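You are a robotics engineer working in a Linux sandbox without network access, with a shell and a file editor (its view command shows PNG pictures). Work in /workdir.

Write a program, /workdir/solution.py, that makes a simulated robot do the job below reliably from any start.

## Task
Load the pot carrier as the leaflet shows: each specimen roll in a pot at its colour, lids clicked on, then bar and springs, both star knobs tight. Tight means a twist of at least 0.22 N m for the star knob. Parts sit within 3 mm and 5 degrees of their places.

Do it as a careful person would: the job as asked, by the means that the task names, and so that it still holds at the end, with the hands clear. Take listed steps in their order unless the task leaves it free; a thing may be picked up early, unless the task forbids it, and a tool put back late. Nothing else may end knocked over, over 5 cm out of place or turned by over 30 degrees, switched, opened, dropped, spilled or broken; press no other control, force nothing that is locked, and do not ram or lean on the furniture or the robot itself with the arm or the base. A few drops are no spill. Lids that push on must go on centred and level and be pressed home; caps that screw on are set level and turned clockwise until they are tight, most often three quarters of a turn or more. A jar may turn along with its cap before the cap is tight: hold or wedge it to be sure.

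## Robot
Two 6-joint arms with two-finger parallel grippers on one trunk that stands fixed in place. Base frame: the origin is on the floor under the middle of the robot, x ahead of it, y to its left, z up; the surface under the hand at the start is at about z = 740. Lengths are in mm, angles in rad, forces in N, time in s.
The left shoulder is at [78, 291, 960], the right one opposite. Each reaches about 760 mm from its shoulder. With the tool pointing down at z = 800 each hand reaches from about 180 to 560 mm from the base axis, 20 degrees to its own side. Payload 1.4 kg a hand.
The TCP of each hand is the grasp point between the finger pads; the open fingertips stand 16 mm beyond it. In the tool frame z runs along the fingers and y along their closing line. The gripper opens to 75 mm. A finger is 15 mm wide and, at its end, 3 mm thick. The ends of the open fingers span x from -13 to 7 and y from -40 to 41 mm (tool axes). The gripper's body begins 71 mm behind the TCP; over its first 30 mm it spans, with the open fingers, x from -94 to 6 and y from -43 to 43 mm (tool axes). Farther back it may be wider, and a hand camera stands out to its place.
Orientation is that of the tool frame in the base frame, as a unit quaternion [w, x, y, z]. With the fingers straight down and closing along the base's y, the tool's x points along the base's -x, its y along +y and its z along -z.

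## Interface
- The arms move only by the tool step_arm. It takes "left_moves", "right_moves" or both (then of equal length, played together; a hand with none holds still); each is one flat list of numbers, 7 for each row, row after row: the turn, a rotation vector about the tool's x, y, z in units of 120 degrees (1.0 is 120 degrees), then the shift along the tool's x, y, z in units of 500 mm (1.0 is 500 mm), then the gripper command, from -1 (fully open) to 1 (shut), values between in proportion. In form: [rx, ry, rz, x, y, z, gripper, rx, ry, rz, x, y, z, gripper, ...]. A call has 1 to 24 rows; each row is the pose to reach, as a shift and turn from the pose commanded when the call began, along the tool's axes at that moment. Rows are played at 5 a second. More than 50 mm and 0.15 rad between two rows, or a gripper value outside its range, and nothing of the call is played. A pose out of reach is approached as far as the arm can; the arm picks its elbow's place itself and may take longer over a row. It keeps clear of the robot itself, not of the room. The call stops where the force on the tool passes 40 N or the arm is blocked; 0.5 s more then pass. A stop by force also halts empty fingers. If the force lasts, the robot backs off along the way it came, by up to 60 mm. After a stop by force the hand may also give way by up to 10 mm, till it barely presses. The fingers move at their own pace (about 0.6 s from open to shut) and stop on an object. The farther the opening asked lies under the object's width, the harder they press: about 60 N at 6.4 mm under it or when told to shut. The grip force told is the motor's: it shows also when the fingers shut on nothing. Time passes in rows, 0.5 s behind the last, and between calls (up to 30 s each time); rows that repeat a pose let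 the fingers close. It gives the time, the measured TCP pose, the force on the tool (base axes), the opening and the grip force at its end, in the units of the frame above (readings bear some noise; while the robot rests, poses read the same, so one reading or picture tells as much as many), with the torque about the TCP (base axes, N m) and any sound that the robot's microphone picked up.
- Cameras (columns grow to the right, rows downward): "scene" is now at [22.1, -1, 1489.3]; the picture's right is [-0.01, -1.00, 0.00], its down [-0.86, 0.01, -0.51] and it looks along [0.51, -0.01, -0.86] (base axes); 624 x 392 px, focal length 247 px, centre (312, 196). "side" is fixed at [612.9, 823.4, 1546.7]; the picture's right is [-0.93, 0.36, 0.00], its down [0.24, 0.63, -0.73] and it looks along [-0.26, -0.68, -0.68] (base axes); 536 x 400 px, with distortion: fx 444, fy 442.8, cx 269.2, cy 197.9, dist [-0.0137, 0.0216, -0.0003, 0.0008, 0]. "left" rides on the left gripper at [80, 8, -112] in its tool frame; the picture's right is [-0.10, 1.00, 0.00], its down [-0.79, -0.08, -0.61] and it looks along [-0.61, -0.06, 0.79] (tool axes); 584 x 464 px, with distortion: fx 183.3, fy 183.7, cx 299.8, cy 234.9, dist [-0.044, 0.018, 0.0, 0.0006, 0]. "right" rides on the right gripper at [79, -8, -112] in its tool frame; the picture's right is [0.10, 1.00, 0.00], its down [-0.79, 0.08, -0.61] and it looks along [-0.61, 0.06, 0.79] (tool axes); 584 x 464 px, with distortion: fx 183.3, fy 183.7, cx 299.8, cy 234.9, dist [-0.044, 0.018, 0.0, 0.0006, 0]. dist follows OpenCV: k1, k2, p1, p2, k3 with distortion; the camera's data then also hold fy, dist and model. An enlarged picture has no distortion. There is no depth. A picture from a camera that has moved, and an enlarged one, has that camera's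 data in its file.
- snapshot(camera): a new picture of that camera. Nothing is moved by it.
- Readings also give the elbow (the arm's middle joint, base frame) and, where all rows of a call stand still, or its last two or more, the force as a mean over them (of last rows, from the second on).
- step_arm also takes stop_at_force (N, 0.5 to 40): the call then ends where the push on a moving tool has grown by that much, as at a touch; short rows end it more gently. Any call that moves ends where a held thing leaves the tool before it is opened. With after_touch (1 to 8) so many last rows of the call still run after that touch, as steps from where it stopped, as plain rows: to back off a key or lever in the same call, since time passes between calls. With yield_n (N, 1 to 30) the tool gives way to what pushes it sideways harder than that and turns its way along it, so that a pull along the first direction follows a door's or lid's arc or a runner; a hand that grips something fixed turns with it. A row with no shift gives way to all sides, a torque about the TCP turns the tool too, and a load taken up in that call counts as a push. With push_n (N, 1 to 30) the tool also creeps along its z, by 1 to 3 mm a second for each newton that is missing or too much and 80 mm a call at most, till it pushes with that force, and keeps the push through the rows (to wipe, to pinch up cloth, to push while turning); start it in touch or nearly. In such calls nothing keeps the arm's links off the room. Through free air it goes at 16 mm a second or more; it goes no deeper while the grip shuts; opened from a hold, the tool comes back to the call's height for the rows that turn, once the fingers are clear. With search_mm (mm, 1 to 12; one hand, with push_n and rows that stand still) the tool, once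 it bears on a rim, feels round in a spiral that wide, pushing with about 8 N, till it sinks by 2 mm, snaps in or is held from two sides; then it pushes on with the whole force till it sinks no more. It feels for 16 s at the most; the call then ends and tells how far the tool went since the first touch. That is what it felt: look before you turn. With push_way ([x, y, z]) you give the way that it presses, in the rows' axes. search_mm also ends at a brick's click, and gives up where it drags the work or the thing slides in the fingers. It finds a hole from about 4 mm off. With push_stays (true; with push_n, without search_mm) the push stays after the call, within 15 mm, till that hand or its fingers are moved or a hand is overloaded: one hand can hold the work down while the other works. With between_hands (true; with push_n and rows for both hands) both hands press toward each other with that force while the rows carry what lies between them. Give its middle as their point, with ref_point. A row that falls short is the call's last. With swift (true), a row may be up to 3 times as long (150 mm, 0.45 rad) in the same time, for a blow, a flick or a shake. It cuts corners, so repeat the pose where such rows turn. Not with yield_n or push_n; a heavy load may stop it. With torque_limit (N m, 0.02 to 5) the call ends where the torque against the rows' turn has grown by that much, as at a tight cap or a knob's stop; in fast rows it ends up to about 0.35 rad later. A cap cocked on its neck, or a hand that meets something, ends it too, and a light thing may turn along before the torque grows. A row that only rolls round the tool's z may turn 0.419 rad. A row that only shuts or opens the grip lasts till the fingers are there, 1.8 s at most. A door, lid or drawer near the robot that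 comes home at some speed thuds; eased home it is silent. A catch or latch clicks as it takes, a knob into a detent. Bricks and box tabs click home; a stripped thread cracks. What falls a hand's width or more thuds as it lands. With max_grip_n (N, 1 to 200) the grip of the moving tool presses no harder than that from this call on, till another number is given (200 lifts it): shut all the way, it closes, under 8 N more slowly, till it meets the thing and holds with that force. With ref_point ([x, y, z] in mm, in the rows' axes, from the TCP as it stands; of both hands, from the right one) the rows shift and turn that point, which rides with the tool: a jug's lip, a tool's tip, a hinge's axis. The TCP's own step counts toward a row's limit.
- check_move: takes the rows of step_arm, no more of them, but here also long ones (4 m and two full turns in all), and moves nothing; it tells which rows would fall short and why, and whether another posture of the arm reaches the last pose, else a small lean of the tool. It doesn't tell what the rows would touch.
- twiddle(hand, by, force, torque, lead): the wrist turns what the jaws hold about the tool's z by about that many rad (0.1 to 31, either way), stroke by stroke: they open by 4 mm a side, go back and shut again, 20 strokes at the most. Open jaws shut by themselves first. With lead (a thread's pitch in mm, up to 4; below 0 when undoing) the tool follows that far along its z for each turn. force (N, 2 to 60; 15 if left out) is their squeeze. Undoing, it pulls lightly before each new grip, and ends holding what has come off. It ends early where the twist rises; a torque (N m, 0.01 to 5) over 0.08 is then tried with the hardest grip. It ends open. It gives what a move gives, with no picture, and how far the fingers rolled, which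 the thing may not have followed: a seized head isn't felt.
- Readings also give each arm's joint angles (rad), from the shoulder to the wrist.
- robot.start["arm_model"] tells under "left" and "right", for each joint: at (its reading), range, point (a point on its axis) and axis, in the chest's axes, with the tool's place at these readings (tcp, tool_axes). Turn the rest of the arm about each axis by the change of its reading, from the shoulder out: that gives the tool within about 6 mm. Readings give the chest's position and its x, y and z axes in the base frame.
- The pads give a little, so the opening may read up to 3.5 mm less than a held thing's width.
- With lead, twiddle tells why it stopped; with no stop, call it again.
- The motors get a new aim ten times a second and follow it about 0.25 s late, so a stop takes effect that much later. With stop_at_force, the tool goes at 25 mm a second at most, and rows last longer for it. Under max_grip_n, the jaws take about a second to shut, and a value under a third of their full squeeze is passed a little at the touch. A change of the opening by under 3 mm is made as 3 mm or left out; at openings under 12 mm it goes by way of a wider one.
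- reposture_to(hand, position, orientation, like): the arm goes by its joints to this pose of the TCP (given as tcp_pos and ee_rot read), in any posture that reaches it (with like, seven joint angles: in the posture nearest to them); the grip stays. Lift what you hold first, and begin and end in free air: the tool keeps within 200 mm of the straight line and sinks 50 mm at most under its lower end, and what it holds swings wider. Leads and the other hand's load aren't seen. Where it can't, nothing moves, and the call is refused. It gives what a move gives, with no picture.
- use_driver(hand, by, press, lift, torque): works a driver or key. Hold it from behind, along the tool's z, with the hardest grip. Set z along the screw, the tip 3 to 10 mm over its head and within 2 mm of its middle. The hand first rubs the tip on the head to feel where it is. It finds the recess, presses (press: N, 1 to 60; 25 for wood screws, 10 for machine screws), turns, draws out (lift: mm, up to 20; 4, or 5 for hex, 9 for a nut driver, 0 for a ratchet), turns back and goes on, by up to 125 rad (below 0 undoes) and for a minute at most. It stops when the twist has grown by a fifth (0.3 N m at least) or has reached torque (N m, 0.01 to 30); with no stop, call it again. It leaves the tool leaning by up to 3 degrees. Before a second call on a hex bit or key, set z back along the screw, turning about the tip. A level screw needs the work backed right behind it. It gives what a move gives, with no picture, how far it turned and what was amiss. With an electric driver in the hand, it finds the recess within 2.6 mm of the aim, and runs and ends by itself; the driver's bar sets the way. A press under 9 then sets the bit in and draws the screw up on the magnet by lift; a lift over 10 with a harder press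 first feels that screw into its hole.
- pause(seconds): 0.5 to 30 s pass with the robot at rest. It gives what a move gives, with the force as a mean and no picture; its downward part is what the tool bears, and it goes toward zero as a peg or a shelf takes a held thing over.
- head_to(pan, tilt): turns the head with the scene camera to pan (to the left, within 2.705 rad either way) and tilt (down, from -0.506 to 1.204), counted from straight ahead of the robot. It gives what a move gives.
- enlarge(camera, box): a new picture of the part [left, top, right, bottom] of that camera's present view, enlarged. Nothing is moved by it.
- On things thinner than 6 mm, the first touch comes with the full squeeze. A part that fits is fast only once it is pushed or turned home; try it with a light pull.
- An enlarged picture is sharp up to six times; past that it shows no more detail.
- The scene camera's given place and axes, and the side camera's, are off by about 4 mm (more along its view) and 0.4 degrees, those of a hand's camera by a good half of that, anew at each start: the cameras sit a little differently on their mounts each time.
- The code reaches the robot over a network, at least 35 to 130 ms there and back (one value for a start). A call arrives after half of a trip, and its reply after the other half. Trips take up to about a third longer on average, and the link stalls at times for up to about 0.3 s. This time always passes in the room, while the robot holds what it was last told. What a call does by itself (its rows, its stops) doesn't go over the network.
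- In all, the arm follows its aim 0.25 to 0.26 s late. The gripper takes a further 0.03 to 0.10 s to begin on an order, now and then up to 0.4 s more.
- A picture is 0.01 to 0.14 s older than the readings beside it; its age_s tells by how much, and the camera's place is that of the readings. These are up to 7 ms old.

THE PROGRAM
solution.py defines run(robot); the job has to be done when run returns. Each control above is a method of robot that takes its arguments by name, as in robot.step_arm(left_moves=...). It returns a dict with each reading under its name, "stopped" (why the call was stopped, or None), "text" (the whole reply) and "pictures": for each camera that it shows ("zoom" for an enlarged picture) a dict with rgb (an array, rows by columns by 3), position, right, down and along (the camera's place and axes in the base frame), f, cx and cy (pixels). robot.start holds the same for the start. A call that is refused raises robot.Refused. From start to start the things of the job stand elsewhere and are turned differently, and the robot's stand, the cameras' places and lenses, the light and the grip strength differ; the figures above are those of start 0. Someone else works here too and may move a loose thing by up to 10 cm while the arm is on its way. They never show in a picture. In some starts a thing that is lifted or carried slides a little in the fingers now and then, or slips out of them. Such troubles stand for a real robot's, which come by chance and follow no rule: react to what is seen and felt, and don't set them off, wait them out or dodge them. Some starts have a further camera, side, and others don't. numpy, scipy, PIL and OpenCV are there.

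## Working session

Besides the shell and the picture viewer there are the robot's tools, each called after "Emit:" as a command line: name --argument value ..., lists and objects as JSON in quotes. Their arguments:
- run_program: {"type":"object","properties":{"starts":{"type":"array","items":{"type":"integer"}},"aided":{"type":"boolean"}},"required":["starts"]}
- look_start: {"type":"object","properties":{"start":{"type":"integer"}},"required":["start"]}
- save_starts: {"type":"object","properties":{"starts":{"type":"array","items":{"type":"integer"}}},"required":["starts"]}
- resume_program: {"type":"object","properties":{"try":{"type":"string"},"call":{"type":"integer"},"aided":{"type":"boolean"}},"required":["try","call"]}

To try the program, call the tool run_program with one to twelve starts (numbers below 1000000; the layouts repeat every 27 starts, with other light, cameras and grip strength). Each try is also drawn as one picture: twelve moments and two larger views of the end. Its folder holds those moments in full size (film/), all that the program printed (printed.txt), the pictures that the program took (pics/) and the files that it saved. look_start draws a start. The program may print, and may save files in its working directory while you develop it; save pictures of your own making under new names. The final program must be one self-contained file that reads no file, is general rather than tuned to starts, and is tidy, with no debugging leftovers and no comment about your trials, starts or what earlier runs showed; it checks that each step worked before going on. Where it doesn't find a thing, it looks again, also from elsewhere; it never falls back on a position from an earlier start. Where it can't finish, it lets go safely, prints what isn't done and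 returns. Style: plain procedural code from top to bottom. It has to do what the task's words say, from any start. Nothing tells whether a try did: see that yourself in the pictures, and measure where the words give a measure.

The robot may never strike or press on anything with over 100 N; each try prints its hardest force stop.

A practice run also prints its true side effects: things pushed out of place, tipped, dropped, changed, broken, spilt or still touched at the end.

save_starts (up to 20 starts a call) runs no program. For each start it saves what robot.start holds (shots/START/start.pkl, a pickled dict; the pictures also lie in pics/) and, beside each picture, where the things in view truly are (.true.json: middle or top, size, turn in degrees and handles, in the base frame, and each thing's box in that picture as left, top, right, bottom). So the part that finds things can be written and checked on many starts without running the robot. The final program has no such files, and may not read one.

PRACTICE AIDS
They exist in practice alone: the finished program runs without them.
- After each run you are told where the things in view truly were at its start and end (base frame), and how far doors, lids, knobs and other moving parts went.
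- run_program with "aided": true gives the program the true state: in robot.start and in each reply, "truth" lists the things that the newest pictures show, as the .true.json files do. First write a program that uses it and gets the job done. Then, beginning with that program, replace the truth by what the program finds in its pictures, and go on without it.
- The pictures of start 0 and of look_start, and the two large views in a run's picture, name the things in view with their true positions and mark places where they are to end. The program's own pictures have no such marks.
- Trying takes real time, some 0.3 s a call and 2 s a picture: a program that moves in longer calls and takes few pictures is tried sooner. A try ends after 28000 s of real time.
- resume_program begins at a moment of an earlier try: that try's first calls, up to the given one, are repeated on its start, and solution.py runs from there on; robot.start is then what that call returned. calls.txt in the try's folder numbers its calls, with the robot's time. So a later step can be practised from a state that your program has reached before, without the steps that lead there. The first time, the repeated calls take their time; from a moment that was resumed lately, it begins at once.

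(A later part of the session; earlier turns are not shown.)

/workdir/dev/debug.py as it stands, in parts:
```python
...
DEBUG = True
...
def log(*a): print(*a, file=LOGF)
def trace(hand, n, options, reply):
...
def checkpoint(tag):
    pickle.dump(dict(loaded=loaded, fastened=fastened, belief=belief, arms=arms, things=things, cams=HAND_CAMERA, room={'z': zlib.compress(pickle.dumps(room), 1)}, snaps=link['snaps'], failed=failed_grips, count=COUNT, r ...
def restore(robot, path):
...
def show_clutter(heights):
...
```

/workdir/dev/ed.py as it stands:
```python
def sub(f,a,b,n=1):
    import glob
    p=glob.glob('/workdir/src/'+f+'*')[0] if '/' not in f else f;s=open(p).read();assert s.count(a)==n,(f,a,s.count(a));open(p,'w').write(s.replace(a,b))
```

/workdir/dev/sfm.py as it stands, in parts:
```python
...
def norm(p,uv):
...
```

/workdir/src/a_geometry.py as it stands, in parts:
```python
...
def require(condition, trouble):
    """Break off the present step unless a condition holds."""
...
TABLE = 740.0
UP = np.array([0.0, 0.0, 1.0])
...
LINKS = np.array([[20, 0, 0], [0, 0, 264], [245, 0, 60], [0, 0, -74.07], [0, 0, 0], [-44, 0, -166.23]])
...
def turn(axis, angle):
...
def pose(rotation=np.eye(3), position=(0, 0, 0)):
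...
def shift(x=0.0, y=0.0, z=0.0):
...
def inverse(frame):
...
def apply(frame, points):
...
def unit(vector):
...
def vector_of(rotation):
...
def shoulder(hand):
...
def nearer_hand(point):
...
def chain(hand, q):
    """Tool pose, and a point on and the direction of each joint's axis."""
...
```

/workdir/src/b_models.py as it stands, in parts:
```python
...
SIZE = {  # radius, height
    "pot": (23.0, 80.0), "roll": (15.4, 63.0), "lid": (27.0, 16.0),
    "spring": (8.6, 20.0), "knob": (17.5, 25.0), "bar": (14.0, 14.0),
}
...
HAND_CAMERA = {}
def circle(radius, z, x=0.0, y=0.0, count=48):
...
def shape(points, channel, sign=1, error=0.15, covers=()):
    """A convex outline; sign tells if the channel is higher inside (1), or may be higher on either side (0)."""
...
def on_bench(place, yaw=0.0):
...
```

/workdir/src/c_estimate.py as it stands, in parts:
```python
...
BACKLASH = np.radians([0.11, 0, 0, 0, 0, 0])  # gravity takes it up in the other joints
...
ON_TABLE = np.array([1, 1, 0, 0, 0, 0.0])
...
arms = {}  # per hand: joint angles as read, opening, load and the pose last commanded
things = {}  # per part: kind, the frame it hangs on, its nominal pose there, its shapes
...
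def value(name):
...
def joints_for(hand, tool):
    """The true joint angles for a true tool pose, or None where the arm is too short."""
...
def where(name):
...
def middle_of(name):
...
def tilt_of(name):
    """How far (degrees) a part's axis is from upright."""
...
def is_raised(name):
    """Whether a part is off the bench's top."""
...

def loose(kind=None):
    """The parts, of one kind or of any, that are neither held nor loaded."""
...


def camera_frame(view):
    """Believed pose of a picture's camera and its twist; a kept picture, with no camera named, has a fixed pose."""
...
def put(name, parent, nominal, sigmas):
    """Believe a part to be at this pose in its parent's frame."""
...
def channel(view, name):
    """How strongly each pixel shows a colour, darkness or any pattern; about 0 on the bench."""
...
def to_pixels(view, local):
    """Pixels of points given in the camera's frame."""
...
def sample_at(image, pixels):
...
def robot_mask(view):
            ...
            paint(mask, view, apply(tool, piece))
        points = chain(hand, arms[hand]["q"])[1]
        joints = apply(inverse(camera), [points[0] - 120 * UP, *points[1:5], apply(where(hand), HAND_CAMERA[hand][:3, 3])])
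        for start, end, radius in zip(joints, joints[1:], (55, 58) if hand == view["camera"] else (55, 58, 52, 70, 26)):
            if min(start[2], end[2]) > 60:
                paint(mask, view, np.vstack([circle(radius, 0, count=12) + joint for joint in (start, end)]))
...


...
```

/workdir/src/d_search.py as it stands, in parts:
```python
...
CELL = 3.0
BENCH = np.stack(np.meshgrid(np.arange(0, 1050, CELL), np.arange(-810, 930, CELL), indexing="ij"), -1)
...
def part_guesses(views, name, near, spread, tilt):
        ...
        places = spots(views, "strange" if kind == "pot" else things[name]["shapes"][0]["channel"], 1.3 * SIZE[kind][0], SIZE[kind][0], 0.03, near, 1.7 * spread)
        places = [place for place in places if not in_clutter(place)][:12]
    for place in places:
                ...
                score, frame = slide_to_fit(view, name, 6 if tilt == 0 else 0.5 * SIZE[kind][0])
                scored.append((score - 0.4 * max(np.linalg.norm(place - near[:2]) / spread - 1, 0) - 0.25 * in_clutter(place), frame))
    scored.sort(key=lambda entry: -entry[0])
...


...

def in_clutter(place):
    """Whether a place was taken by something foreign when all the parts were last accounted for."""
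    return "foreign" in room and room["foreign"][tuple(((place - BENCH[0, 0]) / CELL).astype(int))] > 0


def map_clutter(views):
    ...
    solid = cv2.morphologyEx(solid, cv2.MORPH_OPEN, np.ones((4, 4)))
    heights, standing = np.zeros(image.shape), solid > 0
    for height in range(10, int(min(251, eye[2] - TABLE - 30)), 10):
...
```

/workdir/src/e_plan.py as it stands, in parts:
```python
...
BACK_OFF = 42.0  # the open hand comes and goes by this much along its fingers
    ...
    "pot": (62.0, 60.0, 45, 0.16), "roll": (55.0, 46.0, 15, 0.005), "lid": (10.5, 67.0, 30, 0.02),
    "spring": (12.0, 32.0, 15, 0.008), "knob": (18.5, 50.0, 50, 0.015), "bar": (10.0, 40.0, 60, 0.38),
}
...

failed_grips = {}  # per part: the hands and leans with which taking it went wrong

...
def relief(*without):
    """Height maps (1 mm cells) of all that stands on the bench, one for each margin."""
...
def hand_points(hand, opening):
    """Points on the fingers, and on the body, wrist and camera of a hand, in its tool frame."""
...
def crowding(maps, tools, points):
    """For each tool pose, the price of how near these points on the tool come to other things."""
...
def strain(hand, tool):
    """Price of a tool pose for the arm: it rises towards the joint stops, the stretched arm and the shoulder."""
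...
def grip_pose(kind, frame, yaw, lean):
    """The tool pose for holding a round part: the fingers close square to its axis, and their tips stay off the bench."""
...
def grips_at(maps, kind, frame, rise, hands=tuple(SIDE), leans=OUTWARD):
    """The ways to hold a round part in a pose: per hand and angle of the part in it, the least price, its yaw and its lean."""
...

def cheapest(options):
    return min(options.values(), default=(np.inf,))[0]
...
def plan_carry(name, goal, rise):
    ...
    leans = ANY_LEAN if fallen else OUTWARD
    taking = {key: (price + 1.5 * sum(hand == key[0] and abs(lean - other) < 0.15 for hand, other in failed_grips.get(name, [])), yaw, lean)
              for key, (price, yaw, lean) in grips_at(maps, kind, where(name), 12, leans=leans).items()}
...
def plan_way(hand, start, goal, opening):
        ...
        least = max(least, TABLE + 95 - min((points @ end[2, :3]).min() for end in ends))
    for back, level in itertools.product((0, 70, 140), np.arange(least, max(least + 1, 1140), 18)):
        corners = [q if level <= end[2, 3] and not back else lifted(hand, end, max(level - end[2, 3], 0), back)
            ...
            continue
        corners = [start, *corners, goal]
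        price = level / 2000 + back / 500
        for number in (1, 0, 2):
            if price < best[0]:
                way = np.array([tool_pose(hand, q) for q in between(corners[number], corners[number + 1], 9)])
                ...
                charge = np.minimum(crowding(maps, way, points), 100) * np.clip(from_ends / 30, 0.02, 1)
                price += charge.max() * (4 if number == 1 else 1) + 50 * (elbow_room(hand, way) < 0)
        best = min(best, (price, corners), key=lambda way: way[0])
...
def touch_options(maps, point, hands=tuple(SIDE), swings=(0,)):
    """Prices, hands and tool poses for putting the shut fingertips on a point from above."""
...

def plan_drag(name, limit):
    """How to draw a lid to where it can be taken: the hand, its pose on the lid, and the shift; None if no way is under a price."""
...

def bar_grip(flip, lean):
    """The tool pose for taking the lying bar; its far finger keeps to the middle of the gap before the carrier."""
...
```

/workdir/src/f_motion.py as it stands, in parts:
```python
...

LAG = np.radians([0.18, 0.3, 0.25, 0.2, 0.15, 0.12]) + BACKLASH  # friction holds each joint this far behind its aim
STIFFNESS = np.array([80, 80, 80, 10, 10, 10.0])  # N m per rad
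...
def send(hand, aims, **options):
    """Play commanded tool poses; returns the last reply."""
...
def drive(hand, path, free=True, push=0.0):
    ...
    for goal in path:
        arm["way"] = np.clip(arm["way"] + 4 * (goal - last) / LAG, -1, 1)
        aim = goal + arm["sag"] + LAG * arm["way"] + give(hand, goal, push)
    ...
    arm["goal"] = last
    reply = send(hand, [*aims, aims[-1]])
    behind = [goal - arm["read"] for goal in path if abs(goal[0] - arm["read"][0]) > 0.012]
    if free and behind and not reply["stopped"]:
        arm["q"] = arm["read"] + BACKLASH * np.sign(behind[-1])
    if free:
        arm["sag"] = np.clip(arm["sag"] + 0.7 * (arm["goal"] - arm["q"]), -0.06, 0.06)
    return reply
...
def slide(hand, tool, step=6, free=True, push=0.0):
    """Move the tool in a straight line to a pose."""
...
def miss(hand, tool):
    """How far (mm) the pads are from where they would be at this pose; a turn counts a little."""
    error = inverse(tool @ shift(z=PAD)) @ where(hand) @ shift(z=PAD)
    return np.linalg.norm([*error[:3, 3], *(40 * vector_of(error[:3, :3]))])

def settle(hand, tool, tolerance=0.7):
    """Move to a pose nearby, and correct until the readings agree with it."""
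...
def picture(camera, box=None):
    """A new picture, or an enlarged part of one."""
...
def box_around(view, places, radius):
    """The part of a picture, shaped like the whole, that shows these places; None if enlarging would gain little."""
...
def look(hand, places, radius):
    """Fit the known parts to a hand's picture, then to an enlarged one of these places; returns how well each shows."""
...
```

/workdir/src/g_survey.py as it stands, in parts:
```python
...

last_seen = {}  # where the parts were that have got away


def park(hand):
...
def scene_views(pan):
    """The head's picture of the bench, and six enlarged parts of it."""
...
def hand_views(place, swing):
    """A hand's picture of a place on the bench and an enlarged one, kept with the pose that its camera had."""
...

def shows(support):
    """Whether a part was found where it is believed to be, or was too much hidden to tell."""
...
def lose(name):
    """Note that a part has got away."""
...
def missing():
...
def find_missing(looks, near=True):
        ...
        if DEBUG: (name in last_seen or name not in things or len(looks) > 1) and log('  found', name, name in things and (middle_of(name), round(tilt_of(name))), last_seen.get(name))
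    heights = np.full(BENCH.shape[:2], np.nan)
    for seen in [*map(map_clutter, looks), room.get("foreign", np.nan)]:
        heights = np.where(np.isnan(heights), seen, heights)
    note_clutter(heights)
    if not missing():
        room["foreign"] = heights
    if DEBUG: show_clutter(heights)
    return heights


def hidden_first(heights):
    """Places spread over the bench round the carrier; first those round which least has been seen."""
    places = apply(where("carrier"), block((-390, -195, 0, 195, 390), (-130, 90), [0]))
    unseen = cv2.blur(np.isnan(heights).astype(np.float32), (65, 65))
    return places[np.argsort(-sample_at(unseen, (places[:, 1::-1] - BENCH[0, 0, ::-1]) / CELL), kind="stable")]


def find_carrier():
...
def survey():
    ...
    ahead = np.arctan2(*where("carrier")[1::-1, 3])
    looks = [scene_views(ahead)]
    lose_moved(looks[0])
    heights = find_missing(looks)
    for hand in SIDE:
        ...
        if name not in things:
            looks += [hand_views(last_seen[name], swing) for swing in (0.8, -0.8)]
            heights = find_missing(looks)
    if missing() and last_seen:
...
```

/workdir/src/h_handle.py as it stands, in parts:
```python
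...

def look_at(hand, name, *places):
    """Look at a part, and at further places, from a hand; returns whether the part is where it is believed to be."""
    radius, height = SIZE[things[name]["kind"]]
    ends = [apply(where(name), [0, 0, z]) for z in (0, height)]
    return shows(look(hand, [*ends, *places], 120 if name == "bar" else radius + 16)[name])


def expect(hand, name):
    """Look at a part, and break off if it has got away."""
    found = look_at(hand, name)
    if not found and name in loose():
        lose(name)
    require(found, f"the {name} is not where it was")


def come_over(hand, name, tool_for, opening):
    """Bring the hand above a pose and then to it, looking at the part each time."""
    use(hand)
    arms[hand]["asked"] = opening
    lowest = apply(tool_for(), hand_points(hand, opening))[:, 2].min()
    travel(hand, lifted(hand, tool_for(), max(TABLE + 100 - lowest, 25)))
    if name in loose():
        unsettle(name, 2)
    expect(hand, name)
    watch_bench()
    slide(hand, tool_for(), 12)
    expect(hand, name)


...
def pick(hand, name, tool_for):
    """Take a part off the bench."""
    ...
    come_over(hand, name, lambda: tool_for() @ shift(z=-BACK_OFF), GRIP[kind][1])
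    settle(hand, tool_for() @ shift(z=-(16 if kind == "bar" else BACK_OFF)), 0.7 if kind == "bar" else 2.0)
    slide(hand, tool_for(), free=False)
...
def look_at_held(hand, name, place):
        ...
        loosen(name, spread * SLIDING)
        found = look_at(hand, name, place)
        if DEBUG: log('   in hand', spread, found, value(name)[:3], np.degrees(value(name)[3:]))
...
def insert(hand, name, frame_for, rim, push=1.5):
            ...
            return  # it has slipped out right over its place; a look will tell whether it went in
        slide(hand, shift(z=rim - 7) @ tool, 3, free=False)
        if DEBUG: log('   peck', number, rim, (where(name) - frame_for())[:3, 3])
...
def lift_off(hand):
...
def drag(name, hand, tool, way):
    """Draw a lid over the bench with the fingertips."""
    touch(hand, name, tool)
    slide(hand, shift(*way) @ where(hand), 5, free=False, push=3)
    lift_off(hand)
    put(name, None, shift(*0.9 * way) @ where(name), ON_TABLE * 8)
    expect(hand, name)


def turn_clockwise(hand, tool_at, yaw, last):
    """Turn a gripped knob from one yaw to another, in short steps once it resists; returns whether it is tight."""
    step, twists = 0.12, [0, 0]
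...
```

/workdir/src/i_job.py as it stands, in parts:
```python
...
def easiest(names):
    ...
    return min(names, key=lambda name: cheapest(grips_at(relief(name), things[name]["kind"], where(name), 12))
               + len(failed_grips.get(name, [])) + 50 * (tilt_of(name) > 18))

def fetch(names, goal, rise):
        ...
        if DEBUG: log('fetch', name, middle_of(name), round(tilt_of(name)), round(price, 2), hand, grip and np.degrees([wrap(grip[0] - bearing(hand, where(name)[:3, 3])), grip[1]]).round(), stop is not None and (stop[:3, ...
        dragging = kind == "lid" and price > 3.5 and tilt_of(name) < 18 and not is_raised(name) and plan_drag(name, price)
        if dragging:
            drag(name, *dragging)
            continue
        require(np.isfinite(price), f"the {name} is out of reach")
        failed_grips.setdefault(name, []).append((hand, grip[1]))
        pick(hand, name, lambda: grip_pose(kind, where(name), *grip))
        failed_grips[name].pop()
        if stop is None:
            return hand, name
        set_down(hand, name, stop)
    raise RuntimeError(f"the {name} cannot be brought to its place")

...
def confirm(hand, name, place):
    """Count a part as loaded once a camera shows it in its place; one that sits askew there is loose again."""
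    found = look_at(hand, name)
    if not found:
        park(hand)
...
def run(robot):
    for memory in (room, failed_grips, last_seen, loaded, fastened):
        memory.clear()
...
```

```bash
cd /workdir && cp -r src src_bak7 && cat > /tmp/p1.py <<'E'
exec(open('dev/ed.py').read())
# settling
sub('f_motion', 'LAG = np.radians([0.18, 0.3, 0.25, 0.2, 0.15, 0.12]) + BACKLASH  # friction holds each joint this far behind its aim',
    'LAG = np.radians([0.17, 0.17, 0.14, 0.11, 0.08, 0.07])  # friction holds each joint at least this far behind its aim')
sub('f_motion', 'arm["way"] + 4 * (goal - last) / LAG', 'arm["way"] + 0.55 * (goal - last) / LAG')
sub('f_motion', 'arm["sag"] + 0.7 * (arm["goal"] - arm["q"])', 'arm["sag"] + 0.28 * (arm["goal"] - arm["q"])')
sub('f_motion', '''    reply = send(hand, [*aims, aims[-1]])
''', '''    reply = send(hand, [*aims, aims[-1]])
    require(not (free and reply["stopped"] and ("blocked" in reply["text"] or "its limit" in reply["text"])), f"the {hand} arm has met something")
''')
sub('f_motion', '''    return np.linalg.norm([*error[:3, 3], *(40 * vector_of(error[:3, :3]))])''',
    '''    return np.linalg.norm([*(tool[:3, :3] @ error[:3, 3] * [1, 1, 0.6]), *(40 * vector_of(error[:3, :3]))])''')
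sub('f_motion', '"""How far (mm) the pads are from where they would be at this pose; a turn counts a little."""',
    '"""How far (mm) the pads are from where they would be at this pose; height and turn count less."""')
# elbow
sub('c_estimate', '''        points = chain(hand, arms[hand]["q"])[1]
        joints = apply(inverse(camera), [points[0] - 120 * UP, *points[1:5], apply(where(hand), HAND_CAMERA[hand][:3, 3])])
        for start, end, radius in zip(joints, joints[1:], (55, 58) if hand == view["camera"] else (55, 58, 52, 70, 26)):
''', '''        _, points, axes = chain(hand, arms[hand]["q"])
        elbow_tip = points[2] + LINKS[2, 2] * unit(np.cross(points[3] - points[2], axes[2]))
        joints = [points[0] - 120 * UP, *points[1:3], elbow_tip, *points[3:5], apply(where(hand), HAND_CAMERA[hand][:3, 3])]
        joints = apply(inverse(camera), joints)
        for start, end, radius in zip(joints, joints[1:], (55, 58) if hand == view["camera"] else (55, 58, 62, 52, 70, 26)):
''')
# ways
sub('e_plan', '''    for back, level in itertools.product((0, 70, 140), np.arange(least, max(least + 1, 1140), 18)):''',
    '''    for swung, back, level in itertools.product((None, 0, 1), (0, 70, 140), np.arange(least, max(least + 1, 1140), 18)):''')
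sub('e_plan', '''        corners = [start, *corners, goal]
        price = level / 2000 + back / 500
        for number in (1, 0, 2):
''', '''        swing = [] if swung is None else [np.r_[corners[1 - swung][0], corners[swung][1:]]]  # in the posture of one end
        corners = [start, corners[0], *swing, corners[1], goal]
        price = level / 2000 + back / 500 + 0.25 * len(swing)
        for number in (*range(1, len(corners) - 1), 0):
''')
sub('e_plan', '''charge.max() * (4 if number == 1 else 1)''', '''charge.max() * (4 if 0 < number < len(corners) - 2 else 1)''')
sub('e_plan', '"spring": (12.0, 32.0, 15, 0.008)', '"spring": (13.5, 32.0, 15, 0.008)')
# mistrust
sub('e_plan', 'failed_grips = {}  # per part: the hands and leans with which taking it went wrong',
    'failed_holds = {}  # per part: the tool poses with which handling it went wrong')
sub('e_plan', '''def cheapest(options):''', '''def mistrust(name, tool):
    """Extra price of a tool pose that is turned much like one that has failed with this part."""
    return 1.5 * sum(np.trace(tool[:3, :3].T @ other[:3, :3]) > 2.975 for other in failed_holds.get(name, []))


def cheapest(options):''')
sub('e_plan', '''(price + 1.5 * sum(hand == key[0] and abs(lean - other) < 0.15 for hand, other in failed_grips.get(name, [])), yaw, lean)''',
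    '''(price + mistrust(name, grip_pose(kind, where(name), yaw, lean)), yaw, lean)''')
s = open('src/e_plan.py').read()
a, b = s.index('def plan_drag'), s.index('def bar_grip')
s = s[:a] + '''def drag_ways(maps, hand, start):
    """The best few shifts of a lid over the bench, priced by what is in the way and by how easily it is taken at the end."""
    inward, ways = np.r_[unit((shoulder(hand) - start)[:2]), 0], []
    for angle, length in itertools.product(np.radians(range(-120, 121, 20)), (40, 70, 100, 130, 170)):
        way = length * turn(2, angle) @ inward
        price = crowding(maps, [shift(*(start + share * way)) for share in np.linspace(0.2, 1, 9)], circle(SIZE["lid"][0], 1)).max()
        if np.isfinite(price):
            price += cheapest(grips_at(maps, "lid", on_bench(start + way), 12, [hand], range(10, 41, 5)))
            ways.append((price + 0.3 * abs(angle) + length / 200, way))
    return sorted(ways, key=lambda entry: entry[0])[:5]


def plan_drag(name, limit):
    """How to draw a lid to where it can be taken: the hand, its pose on the lid, and the shift; None if no way is under a price.

    The flat of a finger holds best, and best of all when it is hooked over the lid's trailing edge."""
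    maps, start = relief(name), on_bench(middle_of(name))[:3, 3]
    hand, best = nearer_hand(start), (limit, None)
    fingers = hand_points(hand, 0)
    for (way_price, way), (behind, charge) in itertools.product(drag_ways(maps, hand, start), ((35, 0), (18, 1.0), (4, 1.6))):
        point = start - behind * unit(way) + SIZE["lid"][1] * UP
        for price, _, tool in touch_options(maps, point, [hand], range(-60, 61, 15)) if way_price + charge < best[0] else []:
            price += way_price + charge + 2 * abs(tool[2, 0]) + 0.7 * (1 + unit(tool[:2, 2]) @ unit(way[:2])) + mistrust(name, tool)
            if price < best[0]:
                moving = [shift(*(share * way - 3 * UP)) @ tool for share in np.linspace(0, 1, 7)]
                price += crowding(maps, moving, fingers).max() + strain(hand, moving[-1])
                best = min(best, (price, (hand, tool, way)), key=lambda plan: plan[0])
    if DEBUG: log('   drag plan', round(best[0], 2), best[1] and (best[1][2], 'behind', round((start - apply(best[1][1], [0, 0, 16])) @ unit(best[1][2])), 'tilt', np.degrees(np.arccos(-best[1][1][2, 2])).round(), np.degrees(joints_for(hand, best[1][1])).round()))
    return best[1]


''' + s[b:]
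open('src/e_plan.py', 'w').write(s)
# handling
sub('h_handle', '''def look_at(hand, name, *places):
    """Look at a part, and at further places, from a hand; returns whether the part is where it is believed to be."""
    radius, height = SIZE[things[name]["kind"]]
    ends = [apply(where(name), [0, 0, z]) for z in (0, height)]
    return shows(look(hand, [*ends, *places], 120 if name == "bar" else radius + 16)[name])


def expect(hand, name):
    """Look at a part, and break off if it has got away."""
    found = look_at(hand, name)
    if not found and name in loose():
        lose(name)
    require(found, f"the {name} is not where it was")
''', '''def look_at(hand, name, *places):
    """Look at a part, and at further places, from a hand; returns how well the part shows where it is believed to be."""
    radius, height = SIZE[things[name]["kind"]]
    ends = [apply(where(name), [0, 0, z]) for z in (0, height)]
    return look(hand, [*ends, *places], 120 if name == "bar" else radius + 16)[name]


def expect(hand, name):
    """Look at a part, and break off if it has got away; a loose one has to be in sight."""
    support = look_at(hand, name)
    if name in loose() and not (shows(support) and support[0] > 0.2):
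        lose(name)
    require(name in things and shows(support), f"the {name} is not where it was")


def check_side(hand, name):
    """Break off if a lid lies the other way up than believed; its hollow side shows a dark wall inside the far rim."""
    view = picture(hand, box_around(picture(hand), [middle_of(name)], 45))
    camera = camera_frame(view)[0]
    top = on_bench(middle_of(name), np.arctan2(*(middle_of(name) - camera[:3, 3])[1::-1])) @ shift(z=middle_of(name)[2] + 8 - TABLE)
    arcs = np.array([circle(radius, 0)[np.arange(-7, 8)] for radius in (19.5, 21, 24, 25)])
    light = 1 - sample_at(channel(view, "dark"), to_pixels(view, apply(inverse(camera) @ top, arcs)))
    ratio = np.median(light[:2].sum(0) / light[2:].sum(0))
    if DEBUG: log('   side', round(ratio, 2))
    if (ratio < 0.68) != (tilt_of(name) > 90):
        put(name, None, where(name) @ pose(turn(0, np.pi), SIZE["lid"][1] * UP), ON_TABLE)
        raise RuntimeError(f"the {name} lies the other way up")
''')
sub('h_handle', '''    settle(hand, tool_for() @ shift(z=-(16 if kind == "bar" else BACK_OFF))''', '''    if kind == "lid" and abs(where(name)[2, 2]) > 0.95:
        check_side(hand, name)
    settle(hand, tool_for() @ shift(z=-(16 if kind == "bar" else BACK_OFF))''')
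sub('h_handle', 'found = look_at(hand, name, place)', 'found = shows(look_at(hand, name, place))')
sub('i_job', '    found = look_at(hand, name)\n', '    found = shows(look_at(hand, name))\n')
sub('h_handle', 'slide(hand, shift(z=rim - 7) @ tool, 3, free=False)', 'slide(hand, shift(z=rim - 8) @ tool, 3, free=False)')
sub('h_handle', '''    """Draw a lid over the bench with the fingertips."""
    touch(hand, name, tool)
    slide(hand, shift(*way) @ where(hand), 5, free=False, push=3)
    lift_off(hand)
    put(name, None, shift(*0.9 * way) @ where(name), ON_TABLE * 8)
    expect(hand, name)
''', '''    """Draw a lid over the bench with the fingertips."""
    touch(hand, name, tool)
    start = where(hand)
    slide(hand, shift(*way) @ start, 5, free=False, push=2)
    if DEBUG: log('   dragged', (where(hand) - start)[:3, 3], 'tip', apply(start, [0, 0, 16]) - where(name)[:3, 3])
    put(name, None, shift(*0.95 * (where(hand) - start)[:2, 3]) @ where(name), ON_TABLE * 10)
    lift_off(hand)
    expect(hand, name)
    if DEBUG: log('   lid off by', value(name)[:2])
''')
sub('i_job', 'len(failed_grips.get(name, []))', 'len(failed_holds.get(name, []))')
sub('i_job', '''        dragging = kind == "lid" and price > 3.5 and tilt_of(name) < 18 and not is_raised(name) and plan_drag(name, price)
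        if dragging:
            drag(name, *dragging)
            continue
        require(np.isfinite(price), f"the {name} is out of reach")
        failed_grips.setdefault(name, []).append((hand, grip[1]))
        pick(hand, name, lambda: grip_pose(kind, where(name), *grip))
        failed_grips[name].pop()
        if stop is None:
            return hand, name
        set_down(hand, name, stop)
''', '''        dragging = kind == "lid" and price > 3.5 and lies_flat(name) and plan_drag(name, price - 1 - 8 * (tilt_of(name) > 90))
        require(dragging or np.isfinite(price), f"the {name} is out of reach")
        failed_holds.setdefault(name, []).append(dragging[1] if dragging else grip_pose(kind, where(name), *grip))
        if dragging:
            drag(name, *dragging)
        else:
            pick(hand, name, lambda: grip_pose(kind, where(name), *grip))
            if stop is None:
                return hand, name
            set_down(hand, name, stop)
        failed_holds[name].pop()
''')
sub('i_job', 'for memory in (room, failed_grips,', 'for memory in (room, failed_holds,')
sub('h_handle', 'if kind == "lid" and abs(where(name)[2, 2]) > 0.95:', 'if kind == "lid" and lies_flat(name):')
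sub('c_estimate', '''def loose(kind=None):''', '''def lies_flat(name):
    """Whether a part rests on the bench with one of its ends."""
    return abs(where(name)[2, 2]) > 0.95 and not is_raised(name)


def loose(kind=None):''')
# look-alikes
sub('d_search', '''def in_clutter(place):
    """Whether a place was taken by something foreign when all the parts were last accounted for."""
    return "foreign" in room and room["foreign"][tuple(((place - BENCH[0, 0]) / CELL).astype(int))] > 0
''', '''def clutter_round(place):
    """The share of the bench round a place that foreign things took up when all the parts were last accounted for."""
    around = np.vstack([circle(radius, 0, *place[:2], count=12)[:, :2] for radius in (15, 45, 75)])
    return np.mean(sample_at(room["foreign"], ((around - BENCH[0, 0]) / CELL)[:, ::-1]) > 0) if "foreign" in room else 0.0
''')
sub('d_search', 'if not in_clutter(place)][:12]', 'if clutter_round(place) < 0.4][:12]')
sub('d_search', '0.25 * in_clutter(place)', '0.3 * clutter_round(place)')
sub('d_search', 'heights, standing = np.zeros(image.shape), solid > 0', 'heights, standing = np.zeros(image.shape, np.float32), solid > 0')
sub('g_survey', '''    heights = np.full(BENCH.shape[:2], np.nan)
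''', '''    heights = np.full(BENCH.shape[:2], np.nan, np.float32)
''')
sub('g_survey', '''    if not missing():
        room["foreign"] = heights
    if DEBUG: show_clutter(heights)
    return heights
''', '''    if DEBUG: show_clutter(heights)
    if not missing():
        room["foreign"] = heights
        for name in loose():  # what seems to stand amid foreign things may be a mere likeness
            if clutter_round(middle_of(name)) > 0.25 and all(np.linalg.norm(middle_of(name) - place) > 60 for place in inspected):
                place = middle_of(name)
                del things[name]
                inspect(looks, place)
                return find_missing(looks, near)
    return heights
''')
sub('g_survey', '''def shows(support):''', '''def inspect(looks, place):
    """Add a hand's pictures of a place from two sides to these looks."""
    inspected.append(place)
    if DEBUG: log('  inspect', place)
    looks += [hand_views(place, swing) for swing in (0.8, -0.8)]


def shows(support):''')
sub('g_survey', '''            looks += [hand_views(last_seen[name], swing) for swing in (0.8, -0.8)]
''', '''            inspect(looks, last_seen[name])
''')
sub('g_survey', '''last_seen = {}  # where the parts were that have got away
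''', '''last_seen = {}  # where the parts were that have got away
inspected = []  # the places that a hand has looked at closely in the present survey
''')
sub('g_survey', '''    looks = [scene_views(ahead)]
''', '''    looks = [scene_views(ahead)]
    inspected.clear()
''')
E
python3 /tmp/p1.py && sed -i 's/failed=failed_grips/failed=failed_holds/' dev/debug.py && ./build.py debug && python3 dev/lint.py; cat dev/plantest.py | head -50; cat dev/t3.py
```

```text
2301 lines
undefined set()
unused {'run', 'copy', 'restore'}
twice set()
from lib import *
from lay2 import truth
import json,lib
C=json.load(open('/workdir/dev/carriers.json'))
C.setdefault('11',C['5'])
def setup(s):
    for h in SIDE: arms[h]={'load':0.,'q':np.array([2.1*SIDE[h],0,.1,-.1,0,0]),'opening':75.}
    start_belief()
    x,y,a=C[str(s)];F=on_bench([x,y],a)
    add_thing('carrier','carrier',F,COLOURS)
    for k,t in enumerate(truth(s)):
        kind=kind_of(t['name']);add_thing('bar' if kind=='bar' else f'{kind}{k}',kind,on_bench(t['centre'],np.radians(t['yaw'])),(t['name'].split()[0],) if kind=='roll' else ())
    L=apply(inverse(F),np.dstack([BENCH,np.zeros(BENCH.shape[:2])]))
    note_clutter((((np.abs(L[...,0])<190)&(L[...,1]>150)&(L[...,1]<260))*250.))
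    return F
def fake_pick(h,n,grip):
    kind=things[n]['kind'];T=grip_pose(kind,where(n),*grip);arms[h]['q']=motor_angles(h,joints_for(h,T));arms[h]['opening']=2*SIZE[kind][0]
    take_hold(h,n);arms[h]['q']=motor_angles(h,joints_for(h,shift(z=14)@T))
def fake_carry(h,n,frame,height):
    q=lifted(h,carrying(h,n,shift(z=height)@frame),12);w=q is not None and plan_low_way(h,tool_pose(h,q))
    rel=inverse(where(h))@where(n);arms[h]['load']=0;put(n,None,frame,np.zeros(6))
    if not w: return 'NOWAY'
    z=np.array([(t@rel)[2,3]-TABLE for t in w]);return f'{np.median(z):.0f}/{len(w)}'
if __name__=='__main__':
  for s in eval(sys.argv[1]):
    F=setup(s);t=time.time();out=[]
    for kind,z,rise in(('pot',12,22),('roll',50,46),('lid',85,11),('spring',113,35),('knob',139,9)):
        if kind=='spring' and 'bar' in things:
            try: b=plan_bar();out.append(f"bar:{b[0][0]}{np.degrees(b[2]):.0f}/{np.degrees(b[3]):.0f}")
            except RuntimeError: out.append('bar:INF')
            put('bar',None,F@shift(z=99),np.zeros(6))
        xs=RING_X[::-1] if kind=='pot' else RING_X if kind in('roll','lid') else POST_X
        left=loose(kind)
        for x in xs:
            if not left: break
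            if kind=='roll':
                n=[n for n in left if things[n]['colours'][0]==COLOURS[RING_X.index(x)]]
                if not n: continue
                n=n[0]
            else: n=easiest(left)
            left.remove(n);goal=apply(F,[x,0,z]);txt=kind[0]+':'
            for leg in range(5):
                p,h,grip,stop=plan_carry(n,goal,rise)
                d=kind=='lid' and p>5 and plan_drag(n,p)
                if d:
                    txt+=f"[{p:.1f}]drag{np.linalg.norm(d[2]):.0f}>";put(n,None,shift(*.9*d[2])@where(n),np.zeros(6));continue
                txt+=f"{p:.1f}{h and h[0].upper()}{grip and round(np.degrees(grip[1]))}"
                if h is None: break
                fake_pick(h,n,grip)
                if stop is None:
from t2 import *
import lib
lib.DEBUG=True
for s in (5,23):
    F=setup(s)
    for kind,z in(('pot',12),('roll',14)):
        for n,x in zip(loose(kind),RING_X): put(n,None,F@shift(x=x,z=z),np.zeros(6))
    left=loose('lid');print('layout',s)
    for x in RING_X:
        n=easiest(left);left.remove(n);goal=apply(F,[x,0,85])
        for leg in range(4):
            t=time.time();p,h,grip,stop=plan_carry(n,goal,11)
            d=p>5 and plan_drag(n,p)
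            if p>3 or leg: print(' ',n,where(n)[:2,3],round(p,1),grip and round(np.degrees(grip[1])),round(time.time()-t),'s')
            if not d: break
            put(n,None,shift(*.9*d[2])@where(n),np.zeros(6))
        put(n,None,pose(position=goal),np.zeros(6))
```

```bash
cd /workdir && wc -l src/*.py && df -h . | tail -1
```

```text
   159 src/a_geometry.py
   136 src/b_models.py
   454 src/c_estimate.py
   208 src/d_search.py
   373 src/e_plan.py
   214 src/f_motion.py
   201 src/g_survey.py
   239 src/h_handle.py
   241 src/i_job.py
  2225 total
/dev/vda        252G   11G   71G  13% /
```

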